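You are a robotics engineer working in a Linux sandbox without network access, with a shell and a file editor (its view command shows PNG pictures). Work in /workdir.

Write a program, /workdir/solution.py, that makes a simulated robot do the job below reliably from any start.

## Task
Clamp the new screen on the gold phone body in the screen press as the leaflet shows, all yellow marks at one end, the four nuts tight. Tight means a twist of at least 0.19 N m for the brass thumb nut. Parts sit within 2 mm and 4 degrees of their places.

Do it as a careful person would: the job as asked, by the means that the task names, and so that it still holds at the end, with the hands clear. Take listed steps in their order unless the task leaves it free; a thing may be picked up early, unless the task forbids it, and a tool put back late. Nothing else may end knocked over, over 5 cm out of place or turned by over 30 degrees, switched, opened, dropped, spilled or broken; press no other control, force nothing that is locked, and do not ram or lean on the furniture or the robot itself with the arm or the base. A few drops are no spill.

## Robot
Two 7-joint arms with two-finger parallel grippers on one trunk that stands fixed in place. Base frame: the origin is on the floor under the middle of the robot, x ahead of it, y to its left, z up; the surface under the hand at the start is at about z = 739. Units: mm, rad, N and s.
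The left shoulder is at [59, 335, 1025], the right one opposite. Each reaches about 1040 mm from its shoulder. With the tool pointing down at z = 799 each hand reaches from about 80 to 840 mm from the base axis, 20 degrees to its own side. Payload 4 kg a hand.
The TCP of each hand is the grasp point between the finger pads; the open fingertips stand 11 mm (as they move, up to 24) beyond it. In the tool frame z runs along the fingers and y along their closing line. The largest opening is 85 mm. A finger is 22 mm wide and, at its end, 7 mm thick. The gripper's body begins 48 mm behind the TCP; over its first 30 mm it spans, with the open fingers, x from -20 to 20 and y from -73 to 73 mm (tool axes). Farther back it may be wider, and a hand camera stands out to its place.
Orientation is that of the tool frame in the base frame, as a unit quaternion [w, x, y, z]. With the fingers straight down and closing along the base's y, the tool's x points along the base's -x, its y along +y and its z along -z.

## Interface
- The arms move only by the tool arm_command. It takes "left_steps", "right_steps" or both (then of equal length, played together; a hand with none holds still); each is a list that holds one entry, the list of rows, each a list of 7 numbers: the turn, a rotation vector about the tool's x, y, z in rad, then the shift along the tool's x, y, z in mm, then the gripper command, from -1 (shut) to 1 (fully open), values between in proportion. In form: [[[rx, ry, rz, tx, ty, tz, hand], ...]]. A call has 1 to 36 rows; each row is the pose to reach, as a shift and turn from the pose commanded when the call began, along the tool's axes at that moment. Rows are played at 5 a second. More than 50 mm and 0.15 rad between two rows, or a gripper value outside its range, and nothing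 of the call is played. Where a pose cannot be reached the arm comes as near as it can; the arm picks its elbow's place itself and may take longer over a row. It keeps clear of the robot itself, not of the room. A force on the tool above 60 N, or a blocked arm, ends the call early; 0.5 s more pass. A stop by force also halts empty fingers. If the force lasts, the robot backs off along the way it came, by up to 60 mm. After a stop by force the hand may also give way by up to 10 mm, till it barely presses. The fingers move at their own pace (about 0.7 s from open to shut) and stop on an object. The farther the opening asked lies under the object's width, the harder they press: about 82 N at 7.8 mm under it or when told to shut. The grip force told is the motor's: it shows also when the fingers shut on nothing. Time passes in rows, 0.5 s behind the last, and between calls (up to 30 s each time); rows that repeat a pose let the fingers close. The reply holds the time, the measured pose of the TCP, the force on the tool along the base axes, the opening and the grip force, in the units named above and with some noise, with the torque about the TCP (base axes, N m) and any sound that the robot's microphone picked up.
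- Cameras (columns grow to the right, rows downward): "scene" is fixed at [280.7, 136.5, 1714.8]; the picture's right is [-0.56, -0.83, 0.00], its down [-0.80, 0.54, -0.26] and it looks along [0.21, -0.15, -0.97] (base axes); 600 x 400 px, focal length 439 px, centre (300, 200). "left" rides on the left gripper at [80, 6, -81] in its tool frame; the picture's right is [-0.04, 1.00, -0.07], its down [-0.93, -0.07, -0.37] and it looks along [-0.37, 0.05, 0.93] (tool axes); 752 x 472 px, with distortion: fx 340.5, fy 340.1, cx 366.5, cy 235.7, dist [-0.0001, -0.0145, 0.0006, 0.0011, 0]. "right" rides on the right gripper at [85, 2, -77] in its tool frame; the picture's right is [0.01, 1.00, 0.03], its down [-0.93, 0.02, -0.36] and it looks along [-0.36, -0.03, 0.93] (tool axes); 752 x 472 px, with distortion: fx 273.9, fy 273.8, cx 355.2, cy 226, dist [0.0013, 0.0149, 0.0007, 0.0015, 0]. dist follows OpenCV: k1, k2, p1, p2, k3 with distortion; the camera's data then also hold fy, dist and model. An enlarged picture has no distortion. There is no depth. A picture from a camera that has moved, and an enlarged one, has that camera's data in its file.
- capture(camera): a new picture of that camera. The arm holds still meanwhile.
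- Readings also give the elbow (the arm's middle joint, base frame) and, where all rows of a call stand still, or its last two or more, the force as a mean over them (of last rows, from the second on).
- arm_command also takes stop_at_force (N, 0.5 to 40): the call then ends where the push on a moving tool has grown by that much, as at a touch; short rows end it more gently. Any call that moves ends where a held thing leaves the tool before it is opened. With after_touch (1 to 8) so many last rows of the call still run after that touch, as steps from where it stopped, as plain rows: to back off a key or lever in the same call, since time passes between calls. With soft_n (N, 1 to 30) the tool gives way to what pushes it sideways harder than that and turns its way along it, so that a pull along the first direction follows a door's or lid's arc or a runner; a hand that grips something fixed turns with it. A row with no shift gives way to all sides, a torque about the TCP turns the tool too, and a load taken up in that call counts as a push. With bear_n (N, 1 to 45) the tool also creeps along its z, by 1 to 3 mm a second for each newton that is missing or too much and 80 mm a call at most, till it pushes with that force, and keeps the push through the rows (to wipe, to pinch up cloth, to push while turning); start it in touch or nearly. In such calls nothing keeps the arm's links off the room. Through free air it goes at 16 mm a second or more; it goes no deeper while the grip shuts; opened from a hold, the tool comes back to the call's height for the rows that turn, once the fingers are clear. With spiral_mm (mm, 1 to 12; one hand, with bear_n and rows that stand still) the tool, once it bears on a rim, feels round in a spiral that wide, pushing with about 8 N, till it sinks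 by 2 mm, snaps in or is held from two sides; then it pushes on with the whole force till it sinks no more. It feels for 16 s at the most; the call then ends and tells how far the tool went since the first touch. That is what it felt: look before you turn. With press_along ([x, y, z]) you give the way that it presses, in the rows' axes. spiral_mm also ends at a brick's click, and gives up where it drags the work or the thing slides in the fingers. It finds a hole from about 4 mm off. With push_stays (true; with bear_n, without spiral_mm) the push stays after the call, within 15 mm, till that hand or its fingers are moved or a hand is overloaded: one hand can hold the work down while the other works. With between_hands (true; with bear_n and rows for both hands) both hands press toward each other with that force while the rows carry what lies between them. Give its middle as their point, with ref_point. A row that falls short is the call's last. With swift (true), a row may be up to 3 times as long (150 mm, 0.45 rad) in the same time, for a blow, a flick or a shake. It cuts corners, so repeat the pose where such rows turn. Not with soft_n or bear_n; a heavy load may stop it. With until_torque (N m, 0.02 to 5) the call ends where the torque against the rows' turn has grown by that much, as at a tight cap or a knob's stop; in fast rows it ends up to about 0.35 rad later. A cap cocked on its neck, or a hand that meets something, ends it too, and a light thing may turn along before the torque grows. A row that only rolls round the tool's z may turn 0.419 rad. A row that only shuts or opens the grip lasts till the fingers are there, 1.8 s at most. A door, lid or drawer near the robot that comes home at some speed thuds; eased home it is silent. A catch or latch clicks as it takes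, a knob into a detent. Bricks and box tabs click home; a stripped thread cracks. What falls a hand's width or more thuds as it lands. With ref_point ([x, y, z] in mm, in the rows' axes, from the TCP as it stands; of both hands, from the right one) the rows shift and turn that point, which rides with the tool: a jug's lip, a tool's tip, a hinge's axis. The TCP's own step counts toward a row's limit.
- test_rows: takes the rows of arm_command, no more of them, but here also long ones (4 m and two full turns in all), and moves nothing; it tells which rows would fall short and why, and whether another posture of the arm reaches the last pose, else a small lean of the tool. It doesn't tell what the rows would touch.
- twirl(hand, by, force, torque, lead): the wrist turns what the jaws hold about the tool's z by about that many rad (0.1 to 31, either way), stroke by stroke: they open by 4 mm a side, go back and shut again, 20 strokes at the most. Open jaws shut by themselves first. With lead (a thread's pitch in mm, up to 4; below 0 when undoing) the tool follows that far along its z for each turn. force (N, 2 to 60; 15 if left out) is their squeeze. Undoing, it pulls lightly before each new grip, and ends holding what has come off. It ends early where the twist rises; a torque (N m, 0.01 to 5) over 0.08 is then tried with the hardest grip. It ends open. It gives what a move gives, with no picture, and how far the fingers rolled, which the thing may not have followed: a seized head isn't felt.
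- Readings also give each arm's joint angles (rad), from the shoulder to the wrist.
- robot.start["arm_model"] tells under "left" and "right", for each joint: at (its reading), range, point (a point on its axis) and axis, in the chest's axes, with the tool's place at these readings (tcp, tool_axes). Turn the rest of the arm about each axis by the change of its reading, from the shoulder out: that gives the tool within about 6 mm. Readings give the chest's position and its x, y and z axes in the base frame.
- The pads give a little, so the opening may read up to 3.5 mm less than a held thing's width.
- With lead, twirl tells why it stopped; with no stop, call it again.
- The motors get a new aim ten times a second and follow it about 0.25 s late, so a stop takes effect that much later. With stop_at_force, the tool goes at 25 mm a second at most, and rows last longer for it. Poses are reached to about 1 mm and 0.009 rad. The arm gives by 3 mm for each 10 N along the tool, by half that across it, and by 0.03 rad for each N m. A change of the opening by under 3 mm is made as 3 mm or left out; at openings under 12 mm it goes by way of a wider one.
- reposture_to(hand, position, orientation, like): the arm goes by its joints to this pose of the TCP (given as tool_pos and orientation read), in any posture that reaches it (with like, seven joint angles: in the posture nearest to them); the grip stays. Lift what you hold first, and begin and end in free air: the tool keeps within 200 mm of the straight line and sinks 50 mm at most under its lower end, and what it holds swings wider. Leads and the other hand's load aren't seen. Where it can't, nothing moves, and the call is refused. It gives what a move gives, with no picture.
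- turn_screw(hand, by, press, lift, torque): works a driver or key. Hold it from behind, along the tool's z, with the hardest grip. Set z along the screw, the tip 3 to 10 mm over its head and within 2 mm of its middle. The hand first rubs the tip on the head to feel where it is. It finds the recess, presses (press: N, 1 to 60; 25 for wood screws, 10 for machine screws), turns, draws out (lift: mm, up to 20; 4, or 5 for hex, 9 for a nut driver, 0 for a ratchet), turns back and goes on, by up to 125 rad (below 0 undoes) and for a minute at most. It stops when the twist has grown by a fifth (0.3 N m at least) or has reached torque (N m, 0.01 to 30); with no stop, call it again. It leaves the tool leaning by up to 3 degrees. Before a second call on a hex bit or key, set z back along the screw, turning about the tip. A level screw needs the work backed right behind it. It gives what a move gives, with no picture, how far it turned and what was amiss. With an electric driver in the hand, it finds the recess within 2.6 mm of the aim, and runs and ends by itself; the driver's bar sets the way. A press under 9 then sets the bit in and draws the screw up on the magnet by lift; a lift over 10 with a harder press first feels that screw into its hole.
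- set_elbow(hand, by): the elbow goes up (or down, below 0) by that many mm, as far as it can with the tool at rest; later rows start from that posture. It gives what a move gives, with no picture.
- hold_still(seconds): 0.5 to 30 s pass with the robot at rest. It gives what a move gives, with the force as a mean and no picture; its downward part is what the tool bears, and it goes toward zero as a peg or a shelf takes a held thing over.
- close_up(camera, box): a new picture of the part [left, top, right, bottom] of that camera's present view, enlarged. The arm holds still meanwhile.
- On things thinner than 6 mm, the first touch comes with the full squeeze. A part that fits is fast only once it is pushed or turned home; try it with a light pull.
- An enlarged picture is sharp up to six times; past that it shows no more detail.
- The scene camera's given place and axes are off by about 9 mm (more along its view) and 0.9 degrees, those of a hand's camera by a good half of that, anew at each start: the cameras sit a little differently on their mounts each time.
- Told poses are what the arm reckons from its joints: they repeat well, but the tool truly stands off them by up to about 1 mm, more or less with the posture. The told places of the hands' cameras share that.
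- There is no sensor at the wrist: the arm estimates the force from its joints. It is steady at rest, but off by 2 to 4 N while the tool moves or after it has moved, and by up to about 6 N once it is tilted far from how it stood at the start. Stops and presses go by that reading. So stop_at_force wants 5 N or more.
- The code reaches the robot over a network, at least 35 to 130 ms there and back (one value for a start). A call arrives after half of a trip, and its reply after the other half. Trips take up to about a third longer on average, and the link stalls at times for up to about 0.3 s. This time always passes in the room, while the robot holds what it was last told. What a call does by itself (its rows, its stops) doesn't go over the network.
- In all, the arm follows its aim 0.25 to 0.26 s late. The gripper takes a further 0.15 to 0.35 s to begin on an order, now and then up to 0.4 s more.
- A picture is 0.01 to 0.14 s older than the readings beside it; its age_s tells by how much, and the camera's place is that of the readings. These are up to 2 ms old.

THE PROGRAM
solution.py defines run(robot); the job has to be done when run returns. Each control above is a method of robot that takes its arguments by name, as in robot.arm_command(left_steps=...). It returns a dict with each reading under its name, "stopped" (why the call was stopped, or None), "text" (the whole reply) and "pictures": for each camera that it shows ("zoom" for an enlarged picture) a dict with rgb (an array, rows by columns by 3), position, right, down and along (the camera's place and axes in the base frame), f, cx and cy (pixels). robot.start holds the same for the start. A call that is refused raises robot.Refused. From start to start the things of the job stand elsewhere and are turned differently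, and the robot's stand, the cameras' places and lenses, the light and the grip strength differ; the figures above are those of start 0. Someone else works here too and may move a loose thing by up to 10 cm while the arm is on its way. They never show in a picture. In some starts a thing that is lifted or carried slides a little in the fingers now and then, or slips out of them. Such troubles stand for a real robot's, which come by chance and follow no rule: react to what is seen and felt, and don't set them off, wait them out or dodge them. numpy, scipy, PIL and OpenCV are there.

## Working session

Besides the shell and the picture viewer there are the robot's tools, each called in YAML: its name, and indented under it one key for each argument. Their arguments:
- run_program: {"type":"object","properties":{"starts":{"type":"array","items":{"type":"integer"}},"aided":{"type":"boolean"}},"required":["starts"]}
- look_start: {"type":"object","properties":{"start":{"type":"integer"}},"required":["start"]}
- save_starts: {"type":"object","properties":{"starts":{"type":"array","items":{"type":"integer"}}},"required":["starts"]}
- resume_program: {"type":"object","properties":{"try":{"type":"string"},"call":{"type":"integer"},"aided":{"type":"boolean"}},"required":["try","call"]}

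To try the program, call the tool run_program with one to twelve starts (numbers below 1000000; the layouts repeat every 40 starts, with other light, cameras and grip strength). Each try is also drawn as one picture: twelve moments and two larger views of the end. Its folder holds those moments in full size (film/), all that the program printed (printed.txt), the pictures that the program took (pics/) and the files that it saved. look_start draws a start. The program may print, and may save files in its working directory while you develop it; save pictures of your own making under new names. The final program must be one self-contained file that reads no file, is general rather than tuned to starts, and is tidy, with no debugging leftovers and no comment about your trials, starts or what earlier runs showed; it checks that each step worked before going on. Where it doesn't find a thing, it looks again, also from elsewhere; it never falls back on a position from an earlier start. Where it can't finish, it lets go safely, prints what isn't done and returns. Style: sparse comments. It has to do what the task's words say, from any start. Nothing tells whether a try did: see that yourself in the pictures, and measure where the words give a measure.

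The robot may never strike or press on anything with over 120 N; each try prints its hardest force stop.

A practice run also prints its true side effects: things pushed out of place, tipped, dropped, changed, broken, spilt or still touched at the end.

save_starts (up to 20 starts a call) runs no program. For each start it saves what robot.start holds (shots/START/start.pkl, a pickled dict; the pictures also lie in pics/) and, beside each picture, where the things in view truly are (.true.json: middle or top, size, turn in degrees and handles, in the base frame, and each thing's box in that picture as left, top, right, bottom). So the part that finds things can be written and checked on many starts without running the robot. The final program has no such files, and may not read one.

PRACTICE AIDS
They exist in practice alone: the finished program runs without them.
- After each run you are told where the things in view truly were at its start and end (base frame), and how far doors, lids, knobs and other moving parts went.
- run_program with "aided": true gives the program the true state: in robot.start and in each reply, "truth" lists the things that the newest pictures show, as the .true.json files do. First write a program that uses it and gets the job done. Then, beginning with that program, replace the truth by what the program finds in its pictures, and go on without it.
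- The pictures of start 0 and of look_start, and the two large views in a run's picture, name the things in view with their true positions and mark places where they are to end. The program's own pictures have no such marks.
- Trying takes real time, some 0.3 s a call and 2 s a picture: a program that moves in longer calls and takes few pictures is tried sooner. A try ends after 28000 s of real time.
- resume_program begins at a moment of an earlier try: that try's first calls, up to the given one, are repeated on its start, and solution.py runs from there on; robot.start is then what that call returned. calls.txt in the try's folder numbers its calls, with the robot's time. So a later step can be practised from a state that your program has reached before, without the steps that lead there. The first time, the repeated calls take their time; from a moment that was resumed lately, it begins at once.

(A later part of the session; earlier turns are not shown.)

```bash
cd /workdir && wc -l dev/p*.py && cat dev/p5.py
```

```text
  322 dev/p1.py
  240 dev/p2.py
  176 dev/p3.py
  350 dev/p4.py
  495 dev/p5.py
 1583 total
# ---------------------------------------------------------------- planning

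# Ways to hold a part: x, y and yaw of the pinch, width, depth of the fingertips, cost.
SHIFTS = (0, -7, 7, -20, 20, -35, 35)
PINCHES = dict(
    mould=[*((x, 0, 0, 13.9, 12, abs(x) / 15) for x in (0, -11, 11)),
           *((0, y, 90, 75.8, 12, 2) for y in (2, 8, 16)),
           *((x, y, 90, 8.3, 12, 4) for x in (-33.75, 33.75) for y in (20, 23, 26))],
    body=[(x, 0, 0, 58, depth, abs(x) / 7 + 7 - depth) for x in SHIFTS for depth in (7, 5)],
    screen=[(x, 0, 0, 58, depth, abs(x) / 7 + cost)
            for x in SHIFTS for depth, cost in ((4, 0), (5, 0.8), (2.6, 2.8))],
    foam=[(x, 0, 0, 56.8, 5, abs(x) / 5) for x in SHIFTS],
    plate=[(x, 0, 0, 56.8, depth, abs(x) / 7 + 7 - depth) for x in SHIFTS for depth in (7, 5)],
    bar=[(x, 0, 0, 20, 5.8, abs(x) / 10) for x in SHIFTS],
    nut=[(0, 0, yaw, 25, depth, 11.5 - depth) for depth in (11.5, 7) for yaw in range(0, 180, 30)])
TILTS = (0, -7, 7, -14, 14, -21, 21, -28, 28)
LEANS = (0, -2.5, 2.5, -5, 5, -8, 8)
TIPS = [(0, tilt, 0) for tilt in (0, -25, 25, -55, 55, -80, 80)] + [(lean, 0, 0) for lean in (-20, 20, -40, 40)]
Grasp = namedtuple("Grasp", "pinch pose width opening")
Leg = namedtuple("Leg", "hand part grasp place aside")


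def pinch_pose(pinch, scale, flip=0, tilt=0, lean=0):
    """The tool in the part's frame; it tilts about the closing line and leans across it."""
    x, y, yaw, width, depth, _ = pinch
    sines = np.abs(np.sin(np.radians((tilt, lean))))
    tips = scale * np.array([x, y, -depth - width / 2 * sines[1]]) + (0, 0, PAD * sines[0])
    return (level(*tips, yaw + flip) @ frame(turn=(lean, 0, 0)) @ pointing_down(0, tilt)
            @ frame((0, 0, -fingertip(width * scale))))


def rough_pinches(points):
    """Cost, tool pose and width of pinches that close along y round the points."""
    shifts = (0, -15, 15) if points[:, 0].max() > 45 else (0,)
    for shift, depth, tilt in itertools.product(shifts, (22, 11), (-42, -28, -14, 0, 14, 22, 29, 35)):
        near = points[np.abs(points[:, 0] - shift) < PAD + 2]
        (_, left, bottom), (_, right, top) = near.min(0), near.max(0)
        width, corner = right - left, np.clip(tilt / 6, -5, 5)
        height = max(bottom + 1.5, top - depth) + (PAD - abs(corner)) * abs(np.sin(np.radians(tilt)))
        if width < WIDEST - 2.5:
            pose = (level(shift, left + width / 2, height) @ pointing_down(0, tilt)
                    @ frame((-corner, 0, -fingertip(width))))
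            yield abs(shift) / 10 + abs(tilt) / 20 + (22 - depth) / 8, pose, width


def crowding(obstacles, pose, opening):
    points = apply(pose, hand_points(opening))
    near = obstacles[beyond_faces(obstacles, points[::8]).max(1).min(1) < 30]
    gap = clearance(near, points) if len(near) else 30
    return max(0, 4 - gap) if gap > 0.7 else np.inf


def strain_at(bench, hand, pose):
    sideways = apply(pose, [(0, 0, 0), (0, 0, -WRIST)])[:, 1] - bench.room[1, 3]
    if min(hand.sign * sideways) < -150 or not hand.reaches(pose):
        return np.inf
    return max(hand.strain(pose), hand.strain(bench.lifted(pose, 5)))


class Planner:
    """Chooses the legs that bring a part to one seat."""

    def __init__(self, bench, seat):
        self.bench, self.kind = bench, seat.kind
        self.places = [level(*bench.scale * np.array(seat[1:4]), seat.yaw + turn)
                       for turn in range(0, 360, PERIOD[seat.kind])]
        self.failures, self.detours = Counter(), 0

    def ways_to_seat(self, part):
        """Triples of cost, grasp and places, the cheapest first."""
        def cost(pinch, flip, tilt, lean, spare):
            tilting = abs(tilt) / 7 * (1.5 if tilt > 0 else 1) * (2 if part.shape.height < 6 else 1)
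            leaning = abs(lean) * (2 if part.kind in ("mould", "foam", "nut") else 0.8)
            return pinch[5] + 2 * self.failures[pinch] + tilting + leaning + (11 - spare) * 0.4

        scale = self.bench.scale
        ways = itertools.product(PINCHES[part.kind], (0, 180), TILTS, LEANS, (11, 6))
        for *way, spare in sorted(ways, key=lambda way: cost(*way)):
            pinch, width = way[0], way[0][3] * scale
            if width + spare < WIDEST + 2:
                grasp = Grasp(pinch, pinch_pose(pinch, scale, *way[1:]), width, min(int(width + spare), WIDEST))
                yield cost(*way, spare), grasp, self.places

    def ways_aside(self, part):
        places = self.bench.free_places(part, np.eye(4))
        return ((cost, grasp, places) for cost, grasp, _ in self.ways_to_seat(part))

    def ways_to_tip(self, part):
        """Ways that tip a fallen part toward upright as they lay it aside."""
        points, ways = part.outline(), []
        x, y = part.pose[:2, int(abs(part.pose[2, 0]) > 0.8)]
        for yaw in range(0, 360, 30 if part.kind == "nut" and slant(part.pose) > 160 else 90):
            axes = level(*(points.min(0) + points.max(0)) / 2, np.degrees(np.arctan2(y, x)) + yaw)
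            lying, local = inv(axes) @ part.pose, apply(inv(axes), points)
            for tip in (frame(turn=turn) for turn in TIPS):
                places, heights = self.bench.free_places(part, tip @ lying), apply(tip, local)[:, 2]
                for index, (cost, pose, width) in enumerate(rough_pinches(local)):
                    grasp = Grasp((yaw, index), inv(lying) @ pose, width, min(int(width + 10), WIDEST))
                    cost += slant(tip @ lying) / 5 + np.ptp(heights) / 4 + 2 * self.failures[grasp.pinch]
                    if apply(tip @ pose, hand_points(int(width + 7)))[:, 2].min() > heights.min():
                        ways.append((cost, grasp, places))
        return sorted(ways, key=lambda way: way[0])

    def easiest(self, parts, ways):
        """The least effort with which one of the parts goes one of its ways, and that leg."""
        bench, least, best = self.bench, np.inf, None
        for part, hand in itertools.product(parts, bench.hands):
            before, after = bench.obstacles(), bench.obstacles([part])
            for cost, grasp, places in ways(part):
                if cost >= least:
                    break
                start = part.pose @ grasp.pose
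                roll = hand.posture(start)[2]
                cost += 0.7 * hand.parked + strain_at(bench, hand, start) + abs(roll - hand.roll) / 300
                if cost < least:
                    cost += crowding(before, start, grasp.opening)
                for place in places if cost < least else ():
                    end = bench.press @ place @ grasp.pose
                    effort = (cost + strain_at(bench, hand, end) + norm((end - start)[:2, 3]) / 100
                              + abs(hand.posture(end)[2] - roll) / 150)
                    if effort < least:
                        effort += crowding(after, end, int(grasp.width + 7))
                    if effort < least and all(map(hand.reaches, hand.route(*map(bench.lifted, (start, end))))):
                        least, best = effort, Leg(hand, part, grasp, place, places is not self.places)
        log(1, "plan", self.kind, ways.__name__, "%.1f" % least, *([best.hand.side, "w %.0f/%d" % best.grasp[2:4], best.grasp.pose[:3, 3], *["tilt %.0f lean %.0f roll %.0f |" % (*np.degrees(np.arcsin((p @ best.grasp.pose)[2, :2])), best.hand.posture(p @ best.grasp.pose)[2]) for p in (best.part.pose, bench.press @ best.place)], bench.where(bench.press @ best.place)] if best else []))  # DEV
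        return least, best

    def next_leg(self):
        bench = self.bench
        if not bench.loose(self.kind):
            bench.survey()
        parts = list(filter(bench.on_press, bench.loose(self.kind))) or bench.loose(self.kind)
        if not parts:
            raise GiveUp(f"no {self.kind} was found")
        upright = [part for part in parts if slant(part.pose) < 45]
        effort, leg = self.easiest(upright, self.ways_to_seat)
        if effort > 16 + 10 * self.detours:
            detour, first = self.easiest(upright, self.ways_aside)
            if detour + 6 < effort:
                self.detours += 1
                return first
        leg = leg or self.easiest(parts, self.ways_to_tip)[1]
        if not leg:
            raise GiveUp(f"the {self.kind} cannot be reached")
        return leg


ARC_STEP = 7.5


def turning_arc(hand, axis, grasp_pose):
    """The longest row of reachable tool poses that turns a nut clockwise."""
    poses = [axis @ level(0, 0, 0, -yaw) @ grasp_pose for yaw in np.arange(0, 720, ARC_STEP)]
    arcs = [list(arc) for easy, arc in itertools.groupby(poses, hand.reaches) if easy]
    return max(arcs, key=len, default=[])


def nearest_index(arc, pose):
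    if len(arc) < 8:
        raise Retry("the hand cannot turn it there")
    return int(np.argmin([norm(turn_of(inv(pose) @ each)) for each in arc]))


# --------------------------------------------------------------------- job

BUNCHED = 22
NUT_WIDTH, NUT_TRAVEL = 25, 4.7
TIGHT = 0.3
NUDGES = ((0, 0), (0, 0), (0.8, 0), (-0.8, 0), (0, 0.8), (0, -0.8))


class Job:
    def __init__(self, robot):
        self.mishaps = (Retry, robot.Refused)
        self.bench = Bench(robot)
        self.least_support = 0

    def work(self):
        bench = self.bench
        bench.find_press()
        for hand in bench.hands[::-1]:
            if not any(bench.calibrate(hand) for _ in range(3)):
                raise GiveUp("the press could not be measured")
            bench.search(-190 * hand.sign, 20, [0])
        bench.survey()
        for seat in SEATS:
            self.fill(seat)

    def fill(self, seat):
        """Gets a part into the seat, and looks for it anew whenever it ends elsewhere."""
        planner = Planner(self.bench, seat)
        for attempt in range(14):
            self.least_support = max(0.55, 0.72 - 0.06 * attempt)
            leg = planner.next_leg()
            try:
                view = self.approach(leg)
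                if not leg.aside:
                    self.fit(leg, view, seat.entry * self.bench.scale, planner.failures)
                    leg.part.seat, leg.part.pose = seat, self.bench.press @ leg.place
                    return
                self.pick(leg, planner.failures)
                self.lay_down(leg.hand, leg.place)
            except self.mishaps as trouble:
                print(f"Trying the {seat.kind} again: {trouble}")
                log(0, "RETRY", seat.kind, trouble)  # DEV
                self.free(leg.hand)
            self.bench.find_again(leg.part)
        raise GiveUp(f"the {seat.kind} could not be fitted")

    def fit(self, leg, view, entry, failures):
        hand, is_nut = leg.hand, leg.part.kind == "nut"
        if not self.sits(leg, view):
            self.pick(leg, failures)
            if is_nut:
                self.start_thread(hand, raised(leg.place, NUT_TRAVEL * self.bench.scale), entry)
            else:
                self.set_down(hand, leg.place, entry)
                self.release(hand)
        if is_nut:
            self.run_down(hand, leg.part, hand.press @ leg.place)
        if not self.sits(leg, self.locate(hand, leg.part, 2, FINE)):
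            raise Retry("it does not sit in its place")

    def locate(self, hand, part, lean, reaches):
        """Measures a part that lies under the hand."""
        bench = self.bench
        points = part.surroundings(14)
        view = hand.look(np.r_[points, bench.landmarks()] if bench.on_press(part) else points)
        others, upright = bench.solids([part]), np.abs(part.pose[2, :3]) > 0.7
        slack = np.r_[np.where(upright, 1.5, 5), np.where(upright, 5, lean)]
        guesses = [part.pose @ frame((x, 0, 0)) for x in (0, -6, 6)]
        pose, support = best_fit(view, part.shape, guesses, slack, others, reaches)
        share = colour_share(view, part.shape, pose, others)
        log(1, "locate", part.kind, bench.where(pose), "%.2f c%.2f" % (support, share), (inv(part.pose) @ pose)[:3, 3], turn_of(inv(part.pose) @ pose), truth(Part(part.kind, part.shape, pose)))  # DEV
        if support < self.least_support or share < 0.3:
            raise Retry("it is not where it was")
        part.pose = pose
        return view

    def sits(self, leg, view):
        """Whether the part is in its seat; for a nut, whether the stud runs through it."""
        if not self.bench.on_press(leg.part):
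            return False
        error = inv(self.bench.press_in(view) @ leg.place) @ leg.part.pose
        aside, above = norm(error[:2, 3]), error[2, 3]
        log(0, "placed", leg.part.kind, "off", error[:3, 3], turn_of(error))  # DEV
        if leg.part.kind == "nut":
            return aside < 4 and -4 < above < NUT_TRAVEL + 4 and slant(error) < 12
        return aside < 1.8 and abs(above) < 2.5 and max(abs(heading(error)), slant(error)) < 3

    def approach(self, leg):
        expected = leg.part.pose @ leg.grasp.pose
        leg.hand.grip = leg.grasp.opening
        self.bench.travel(leg.hand, self.bench.lifted(expected))
        view = self.locate(leg.hand, leg.part, 0.4, NEAR)
        change = inv(expected) @ leg.part.pose @ leg.grasp.pose
        if norm(change[:3, 3]) > 6 or norm(turn_of(change)) > 6:
            raise Retry("it lies differently")
        return view

    def pick(self, leg, failures):
        hand, part, grasp = leg[:3]
        goal = part.pose @ grasp.pose
        short = goal @ frame((0, 0, -12))
        failures[grasp.pinch] += 1
        if hand.feel([raised(short, 25), short, goal], 5, 9) and hand.pose[2, 3] > goal[2, 3] + 1.5:
            raise Retry("the fingers met something")
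        hand.hold = self.bunch_up(leg) if part.kind == "foam" else self.pinch(leg)
        hand.part, hand.grasp = part, grasp
        if hand.feel([raised(hand.aim, 15)], 5, 13):
            self.check_hold(hand)
            self.release(hand)
            raise Retry("it is stuck")
        failures[grasp.pinch] -= 1

    def pinch(self, leg):
        hand, part, grasp = leg[:3]
        hand.set_grip(grasp.width - (5.5 if part.kind == "nut" else 4.5))
        while leg.aside and hand.grip > 0 and not hand.pinches() and not hand.deflected():
            hand.set_grip(hand.grip - 12)
        log(1, "gripped", part.kind, "%.1f" % grasp.width, hand.opening, hand.force, hand.pose[:3, 3] - (part.pose @ grasp.pose)[:3, 3])  # DEV
        if not hand.pinches() or hand.deflected() or hand.opening > grasp.width + 2.5 + 5 * leg.aside:
            hand.set_grip(grasp.opening)
            raise Retry("the fingers did not get hold")
        return inv(grasp.pose)

    def bunch_up(self, leg):
        """The foam is too limp for a pinch, so the fingertips skim its bed and gather it."""
        bench, (hand, part, grasp) = self.bench, leg[:3]
        narrow, grazing = BUNCHED * bench.scale, 50 * bench.scale
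        if bench.on_press(part):
            hand.follow([raised(hand.aim, fingertip(grazing) - fingertip(grasp.width))])
        else:
            hand.feel([raised(hand.aim, -20)], 1.5, 6)
            hand.follow([raised(hand.aim, fingertip(grazing) - fingertip(grasp.opening))])
        for _ in range(4):
            hand.set_grip(grazing)
            if not hand.pinches():
                break
            hand.set_grip(grasp.opening)
            hand.follow([raised(hand.aim, 1.2)])
        else:
            raise Retry("something hard lies between the fingers")
        for opening in np.linspace(grazing, narrow, 3)[1:]:
            hand.set_grip(opening)
        log(1, "bunched", hand.opening, hand.force, truth(part))  # DEV
        return inv(grasp.pose @ frame((0, 0, fingertip(grasp.width) - fingertip(narrow) - 1.5)))

    def check_hold(self, hand):
        hand.part.pose = hand.pose @ hand.hold
        if hand.part.kind != "foam" and not hand.pinches():
            hand.part = None
            raise Retry("it slipped out of the fingers")

    def carry(self, hand, pose):
        """Takes the held part over the pose, clear of everything."""
        outline = apply(hand.hold, hand.part.shape.edges[:, :3])
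        droop = 25 * (hand.part.kind == "foam")
        try:
            for goal in (hand.aim, pose @ inv(hand.hold)):
                hand.move(self.bench.lifted(goal, max(droop, -min(outline @ goal[2, :3]) - 35)))
        finally:
            self.check_hold(hand)

    def sight(self, hand, landmarks=()):
        """Measures how the part lies in the fingers."""
        self.check_hold(hand)
        part = hand.part
        view = hand.look([*part.surroundings(12), *landmarks])
        others = self.bench.solids([part])
        if part.kind == "foam":
            share = colour_share(view, part.shape, part.pose, others)
            log(1, "sight foam c%.2f" % share, truth(part))  # DEV
            if share < 0.3:
                hand.part = None
                raise Retry("it slipped out of the fingers")
            return view
        closing = np.abs(hand.hold[1, :3]) > 0.7
        slack = np.r_[np.where(closing, 0.5, 2), np.where(closing, 5, 2)]
        guesses = [hand.pose @ frame((x, 0, 0), (0, turn, 0)) @ hand.hold
                   for x, turn in itertools.product((0, -6, 6), (0, -8, 8))]
        pose, support = best_fit(view, part.shape, guesses, slack, others)
        log(1, "sight", part.kind, "%.2f c%.2f" % (support, colour_share(view, part.shape, pose, others)), (inv(part.pose) @ pose)[:3, 3], turn_of(inv(part.pose) @ pose), truth(Part(part.kind, part.shape, pose)))  # DEV
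        if support < self.least_support - 0.05:
            raise Retry("it lies askew in the fingers")
        part.pose, hand.hold = pose, hand.mount @ inv(view.told) @ pose
        return view

    def lower(self, hand, pose, entry):
        """Feels the held part down to the pose and tells whether it got there."""
        goal = pose @ inv(hand.hold)
        overrun = 0 if hand.part.kind == "foam" else 3
        way = [raised(goal, entry + 2), raised(goal, -overrun)]
        for _ in range(3):
            hand.feel(way, 2, 8)
            self.check_hold(hand)
            height = hand.pose[2, 3] - goal[2, 3]
            log(1, "down", hand.part.kind, hand.pose[:3, 3] - goal[:3, 3], hand.force)  # DEV
            if height < np.clip(entry / 3, 1.7, 3.5):
                return True
            way = [raised(hand.aim, -height - overrun)]
        return False

    def set_down(self, hand, place, entry):
        """Lowers the held part until it rests at a place in the press."""
        bench = self.bench
        self.carry(hand, hand.press @ place)
        target = bench.press_in(self.sight(hand, bench.landmarks())) @ place
        for x, y in NUDGES:
            hand.feel([raised(target @ inv(hand.hold), entry + 4)], 5, 10)
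            self.sight(hand)
            if self.lower(hand, target @ frame((x, y, 0)), entry):
                hand.part.pose = target
                return
        raise Retry("it does not go in")

    def lay_down(self, hand, place):
        target = self.bench.press @ place
        self.carry(hand, target)
        hand.feel([raised(target @ inv(hand.hold), 12)], 5, 10)
        self.lower(hand, target, 9)
        self.release(hand, 26)

    def release(self, hand, back=10):
        if hand.part.kind == "foam":
            for opening in np.linspace(hand.grip, hand.grasp.width, 4)[1:]:
                hand.set_grip(opening)
        hand.set_grip(hand.opening + 7.5)
        hand.part = None
        self.withdraw(hand, back)

    def withdraw(self, hand, back=10):
        if self.bench.lifted(hand.aim)[2, 3] > hand.aim[2, 3] + 4:
            steps = [hand.aim @ frame((0, 0, -way)) for way in np.linspace(0, back, 1 + back // 8)[1:]]
            hand.follow([*steps, *hand.route(steps[-1], self.bench.lifted(steps[-1]))])

    def free(self, hand):
        """Lays down what the hand still holds, and lifts it clear."""
        def effort(place):
            pose = bench.press @ place @ inv(hand.hold)
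            return (strain_at(bench, hand, pose) + abs(hand.posture(pose)[2] - hand.roll) / 90
                    + norm((pose - hand.pose)[:3, 3]) / 100)

        bench = self.bench
        if hand.part:
            attitude = np.eye(4) if slant(hand.hold) > 135 else frame(turn=turn_of(hand.pose @ hand.hold))
            for place in sorted(bench.free_places(hand.part, attitude), key=effort)[:9:4]:
                try:
                    self.lay_down(hand, place)
                except self.mishaps as trouble:
                    print(f"While laying a part down: {trouble}")
                if not hand.part:
                    break
            else:
                raise GiveUp(f"the {hand.part.kind} cannot be laid down")
        self.withdraw(hand)

    def start_thread(self, hand, place, entry):
        """Sets the held nut on the tip of its stud and gives it half a turn."""
        nut = hand.part
        arc = turning_arc(hand, hand.press @ place, inv(hand.hold))
        start = arc[max(0, min(nearest_index(arc, hand.aim), len(arc) - 26))]
        self.set_down(hand, inv(hand.press) @ start @ hand.hold, entry)
        axis = nut.pose
        arc = turning_arc(hand, axis, inv(axis) @ raised(hand.aim, -1.5))
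        at = nearest_index(arc, hand.aim)
        hand.follow([*hand.route(hand.aim, arc[at]), *arc[at + 1:at + 26]], until_torque=TIGHT)
        self.check_hold(hand)
        hand.part, nut.pose = None, axis
        hand.set_grip(hand.opening + 9)

    def run_down(self, hand, nut, seat):
        """Turns the nut stroke by stroke until it is tight."""
        scale = self.bench.scale
        width, travel = NUT_WIDTH * scale, np.clip((nut.pose - seat)[2, 3], 0, NUT_TRAVEL * scale)
        axis = raised(level(*seat[:3, 3]), travel)
        arcs = [turning_arc(hand, axis, pinch_pose(PINCHES["nut"][0], scale, 0, tilt))
                for tilt in (0, -12, -20, -27)]
        arc = max(arcs, key=lambda arc: len(arc) + (slant(arc[0]) / 4 if arc else 0))
        at, turned = nearest_index(arc, hand.aim), 120
        stride = 3 if slant(arc[0]) > 179 else 1
        log(1, "arc", len(arc) * ARC_STEP, 180 - slant(arc[0]))  # DEV
        hand.move(arc[at])
        for _ in range(45):
            stroke = [raised(pose, -min(turned / 360, travel)) for pose in arc]
            hand.follow(stroke[:at + 1:stride][::-1])
            hand.set_grip(width - 7)
            if not hand.pinches():
                hand.set_grip(width + 8)
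                raise Retry("it came off the stud")
            resisted = hand.follow(stroke[stride::stride], until_torque=TIGHT)
            at = nearest_index(arc, hand.aim)
            turned += at * ARC_STEP
            log(1, "stroke", at * ARC_STEP, turned, (resisted or "")[:60], hand.opening, hand.force, hand.torque, truth(nut))  # DEV
            twists = self.pull_up(hand, axis) if resisted and at < len(arc) - 4 else []
            hand.set_grip(width + 8)
            if twists:  # DEV
                log(0, "twist", turned, np.array(twists), hand.torque[2], truth(nut))  # DEV
            if _S.get("quick"):  # DEV
                twists, travel = [9], min(travel, 2.2)  # DEV
            if twists and np.mean(twists[-2:]) - hand.torque[2] > TIGHT:
                nut.pose = raised(axis, -travel)
                self.withdraw(hand)
                return
            if turned > 3000:
                break
            at = nearest_index(arc, hand.aim)
            if resisted:
                hand.move(stroke[at])
        raise Retry("it does not get tight")

    def pull_up(self, hand, axis):
        """Turns on in small steps with the hardest grip, and returns the twists felt."""
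        hand.set_grip(0)
        twists = []
        while len(twists) < 5 and (len(twists) < 2 or np.mean(twists[-2:]) < TIGHT + 0.15):
            hand.follow([axis @ level(0, 0, 0, -yaw) @ inv(axis) @ hand.aim for yaw in (3, 6)])
            twists.append(hand.torque[2])
        return twists


def run(robot):
    job = Job(robot)
    try:
        job.work()
    except (GiveUp, *job.mishaps) as reason:
        filled = [part.seat for part in job.bench.parts]
        left = ", ".join(seat.kind for seat in SEATS if seat not in filled)
        print(f"Not done, as {reason}. Still to fit: {left}.")
    for hand in job.bench.hands:
        try:
            job.free(hand)
            job.bench.park(hand)
        except (GiveUp, *job.mishaps) as reason:
            print(f"The {hand.side} hand is not clear, as {reason}.")
```

```bash
cd /workdir && cat dev/p3.py && cat dev/dev.py && cat build.py
```

```text
# ------------------------------------------------------------------- hands

DOWN = frame(turn=(0, 180, 0))
UPPER_ARM, FOREARM, WRIST = 420.8, 314.4, 309.5
STRETCH = 726
WIDEST = 85
PAD = 11


def pointing_down(yaw, tilt=0):
    """At yaw 0 the camera is on the side of -x; a tilt about the closing line lowers it."""
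    return frame(turn=(0, 0, yaw)) @ frame(turn=(0, -tilt, 0)) @ DOWN


def fingertip(opening):
    return np.sqrt(57.15 ** 2 - (opening / 2 - 5.4) ** 2) - 32.55


def hand_boxes(opening):
    """Extents along the tool's axes: three boxes for each finger, then body, camera and wrist."""
    tip, boxes = fingertip(opening), []
    for side in (-1, 1):
        for half, thickness, zs in ((PAD, 7, (tip - 38, tip)), (7.5, 13.5, (tip - 45, tip - 6)),
                                    (18, 31, (-60, tip - 41))):
            boxes.append(((-half, half), (side * opening / 2, side * (opening / 2 + thickness)), zs))
    return boxes + [((-20, 20), (-45, 45), (-77, -47)), ((-52, 58), (-40, 40), (-130, -77)),
                    ((58, 110), (-22, 22), (-115, -76)), ((-50, 50), (-50, 50), (-200, -150))]


@functools.lru_cache(maxsize=None)
def hand_points(opening):
    points = []
    for index, extents in enumerate(hand_boxes(opening)):
        pitch = 4 if index < 6 else 14
        for axis, (low, high) in enumerate(extents):
            spans = list(extents)
            spans[axis] = np.linspace(low, high, 2 + int(abs(high - low) / pitch))
            points += itertools.product(*spans)
    return np.unique(points, axis=0)


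class Hand:
    def __init__(self, robot, side):
        self.robot, self.side = robot, side
        self.sign = 1 if side == "left" else -1
        start = robot.start
        self.shoulder = np.add(start["chest position"], start["arm_model"][side]["point"][1])
        self.read(start)
        self.aim, self.grip = self.pose, min(self.opening, WIDEST)
        self.mount = inv(self.pose) @ camera_pose(start["pictures"][side])
        self.camera_fix = np.eye(4)
        self.first_view = View(start["pictures"][side], self)
        self.white = white_point(self.first_view.rgb)
        self.press = np.eye(4)
        self.part = self.grasp = self.hold = None
        self.parked = False

    def read(self, reply):
        def reading(name):
            return np.array(reply[f"{self.side}_{name}"], float)

        self.pose = frame(reading("tool_pos"))
        self.pose[:3, :3] = Rotation.from_quat(np.roll(reading("orientation"), -1)).as_matrix()
        self.opening, self.force, self.torque = map(reading, ("opening", "ft_force", "ft_torque"))
        self.roll = 180 - np.degrees(reading("joint angles")[6])

    def pinches(self):
        return self.opening > self.grip + 2

    def deflected(self):
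        return norm((self.pose - self.aim)[:2, 3]) > 5

    def posture(self, pose):
        """The arm's stretch, the wrist's bend and the last joint's roll, with the elbow up."""
        wrist = apply(pose, (0, 0, -WRIST)) - self.shoulder
        stretch, out = norm(wrist), unit(wrist)
        ahead = min((UPPER_ARM ** 2 - FOREARM ** 2 + stretch ** 2) / (2 * stretch), UPPER_ARM)
        elbow = ahead * out + np.sqrt(UPPER_ARM ** 2 - ahead ** 2) * unit((0, 0, 1) - out[2] * out)
        x, y, z = unit(elbow - wrist) @ pose[:3, :3]
        return stretch, np.degrees(np.arccos(-z)), self.sign * np.degrees(np.arctan2(y, x)) % 360

    def strain(self, pose):
        stretch, bend, roll = self.posture(pose)
        if stretch > STRETCH or not 18 < bend < 108 or abs(roll - 180) > 160:
            return np.inf
        return max(0, stretch - 695) / 20 + max(0, abs(roll - 180) - 135) / 20

    def reaches(self, pose):
        return self.strain(pose) < np.inf

    def drawn_in(self, pose, stretch):
        wrist = apply(pose, (0, 0, -WRIST)) - self.shoulder
        return frame(unit(wrist * (1, 1, 0)) * min(0, stretch - norm(wrist))) @ pose

    def route(self, start, goal):
        """An eased row of poses within reach that turns the way round which the wrist allows."""
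        yaws = [heading(pose @ DOWN) for pose in (start, goal)]
        leans = [turn_of(level(0, 0, 0, -yaw) @ pose @ DOWN) for yaw, pose in zip(yaws, (start, goal))]
        stretches, _, rolls = zip(self.posture(start), self.posture(goal))
        rolled = self.sign * (rolls[1] - (self.roll if start is self.aim else rolls[0]))
        spin = (yaws[1] - yaws[0] + 180) % 360 - 180
        shift, swing = goal[:3, 3] - start[:3, 3], leans[1] - leans[0]
        if abs(spin) > 8 or norm(shift[:2]) > 40:
            spin += 360 * round((rolled - spin) / 360)
        rows = max(norm(shift) / 45, (abs(spin) + norm(swing)) / 7.8, norm(swing) / 5.5)
        for count in itertools.count(max(0, int(np.ceil(rows - 1.4)))):
            pace = np.r_[0.5, np.ones(count), 0.6, 0.25, 0.05]
            poses = [level(*start[:3, 3] + share * shift, yaws[0] + share * spin)
                     @ frame(turn=leans[0] + share * swing) @ DOWN for share in np.cumsum(pace) / pace.sum()]
            poses = [self.drawn_in(pose, max(STRETCH - 3, *stretches)) for pose in poses]
            if norm(np.diff([start, *poses], axis=0)[:, :3, 3]).max() < 48:
                return poses

    def follow(self, poses, **options):
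        """Plays the poses and tells why the arm did not get to the last, if it did not."""
        for first in range(0, len(poses), 22):
            chunk, rows = poses[first:first + 22], [np.zeros(7)]
            for pose in chunk:
                step = inv(self.aim) @ pose
                turn = np.radians(turn_of(step))
                if norm(turn - rows[-1][:3]) > np.pi:
                    turn -= 2 * np.pi * unit(turn)
                rows.append(np.r_[turn, step[:3, 3], 2 * self.grip / WIDEST - 1])
            reply = self.robot.arm_command(**{f"{self.side}_steps": [np.array(rows[1:]).tolist()]}, **options)
            self.read(reply)
            error = inv(chunk[-1]) @ self.pose
            trouble = reply["stopped"] or ("out of reach" if "as far as the arm can" in reply["text"] else None)
            log(2, "  move", self.side, len(chunk), "err", self.pose[:3, 3] - chunk[-1][:3, 3], turn_of(error), "F", self.force, "open", self.opening, "T", self.torque[2], "roll %.0f/%.0f" % (self.roll, self.posture(self.pose)[2]), extra(reply))  # DEV
            if trouble or "bear_n" in options:
                self.aim = self.pose
                return trouble
            self.aim = chunk[-1]
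            if norm(self.force) < 6:
                self.aim = self.aim @ frame(0.3 * error[:3, 3], 0.3 * turn_of(error))
        return None

    def move(self, goal):
        trouble = self.follow(self.route(self.aim, goal))
        if trouble:
            raise Retry(f"the {self.side} hand was stopped: {trouble}")

    def feel(self, goals, pace, force):
        """Goes slowly through the goals and tells whether it was stopped on the way."""
        poses = [self.aim]
        for goal in goals:
            start, step = poses[-1], inv(poses[-1]) @ goal
            count = 1 + int(max(norm(step[:3, 3]) / pace, norm(turn_of(step)) / 3))
            poses += [start @ frame(share * step[:3, 3], share * turn_of(step))
                      for share in np.arange(1, count + 1) / count]
        return self.follow(poses[1:], stop_at_force=force)

        self.grip = np.clip(opening, 0, WIDEST)
        self.follow([self.aim])

    def solids(self):
        return moved(np.array([box(*extents) for extents in hand_boxes(self.opening)[:6]]), self.pose)

    def look(self, points=None):
        """A new view, enlarged round the points if they leave room for that."""
        whole = self.first_view
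        size = np.array(whole.rgb.shape[1::-1])
        zoom = 1
        if points is not None:
            pixels = whole.pixels(apply(inv(self.pose @ self.mount @ self.camera_fix), points))
            low, high = pixels.min(0), pixels.max(0)
            zoom = min(4, *size / (high - low + 1))
        if zoom < 1.25:
            picture = self.robot.capture(camera=self.side)["pictures"][self.side]
        else:
            corner = np.clip((low + high - size / zoom) / 2, 0, size - size / zoom)
            window = np.r_[corner, corner + size / zoom].astype(int).tolist()
            picture = self.robot.close_up(camera=self.side, box=window)["pictures"]["zoom"]
        return View(picture, self)




import pickle as _pickle, time as _time, traceback as _tb
np.set_printoptions(precision=2, suppress=True, linewidth=200)
_S = dict(time=0, call=0, truth=[], lines=[], replies=[], quiet=False)
_NAMES = dict(plate='black pressure plate', bar='blue clamp bar', nut='brass thumb nut', body='gold phone body', mould='green mould end', screen='new white screen', foam='orange foam pad')


def log(level_, *words):
    text = "%4d %6.1f " % (_S["call"], _S["time"]) + " ".join("%.2f" % w if isinstance(w, float) else str(w) for w in words)
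    _S["lines"].append("%d|%s" % (level_, text))
    if level_ <= _S.get("level", -1):
        print(text)


def extra(d):
    return [l[:150] for l in d['text'].split('\n') if l and not l.startswith(('left_', 'right_', 'chest', 'time')) and 'allow a turn' not in l] or ""


def truth(part):
    ts = [t for t in _S["truth"] if t["name"] == _NAMES[part.kind]]
    if not ts:
        return ""
    mid = apply(part.pose, (0, 8.6 * part.shape.height / 19.9, -0.4 * part.shape.height) if part.kind == "mould" else (0, 0, -part.shape.height / 2))
    t = min(ts, key=lambda t: norm(t["centre"] - mid))
    return "T%s yaw %s/%.0f tilt %s" % (np.round(mid - t["centre"], 1), t["yaw"], heading(part.pose), t.get("tilt"))


class _Recorder:
    def __init__(self, robot):
        self._r, self.start, self.Refused = robot, robot.start, robot.Refused
        self._keep("start", {}, robot.start)

    def _keep(self, name, k, d):
        _S["time"] = d.get("time", _S["time"])
        if d.get("truth"):
            _S["truth"] = d["truth"]
        d = dict(d)
        d["pictures"] = {c: {a: b for a, b in p.items() if a != "rgb"} for c, p in d.get("pictures", {}).items()}
        _S["replies"].append((name, k, d))

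    def __getattr__(self, name):
        def call(**k):
            _S["call"] += 1
            if _S["time"] > _S.get("cap", 2000):
                raise RuntimeError("cap")
            d = getattr(self._r, name)(**k)
            self._keep(name, k, d)
            return d
        return call


_run = run


def run(robot):
    t0, c0 = _time.time(), _time.process_time()
    try:
        _run(_Recorder(robot))
    except Exception:
        log(-1, _tb.format_exc()[-900:])
    log(-1, "end: real %.0f cpu %.0f retries %d" % (_time.time() - t0, _time.process_time() - c0, sum("RETRY" in l for l in _S["lines"])))
    open("log.txt", "w").write("\n".join(_S["lines"]) + "\n")
    _pickle.dump(_S["replies"], open("replies.pkl", "wb"))
import sys
src=''.join(open(f'/workdir/dev/p{i}.py').read().rstrip('\n')+'\n\n\n' for i in (1,2,3,4,5)).rstrip('\n')+'\n'
if 'final' in sys.argv:
    import re
    src=''.join(l for l in src.splitlines(True) if not l.rstrip().endswith('# DEV'))
    src=re.sub(r'\n{4,}','\n\n\n',src)
else:
    src+=open('/workdir/dev/dev.py').read()
    for f in sys.argv[1:]: src+=open(f).read()
open('/workdir/solution.py','w').write(src)
compile(src,'solution.py','exec')
print(len(src.splitlines()),'lines')
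```

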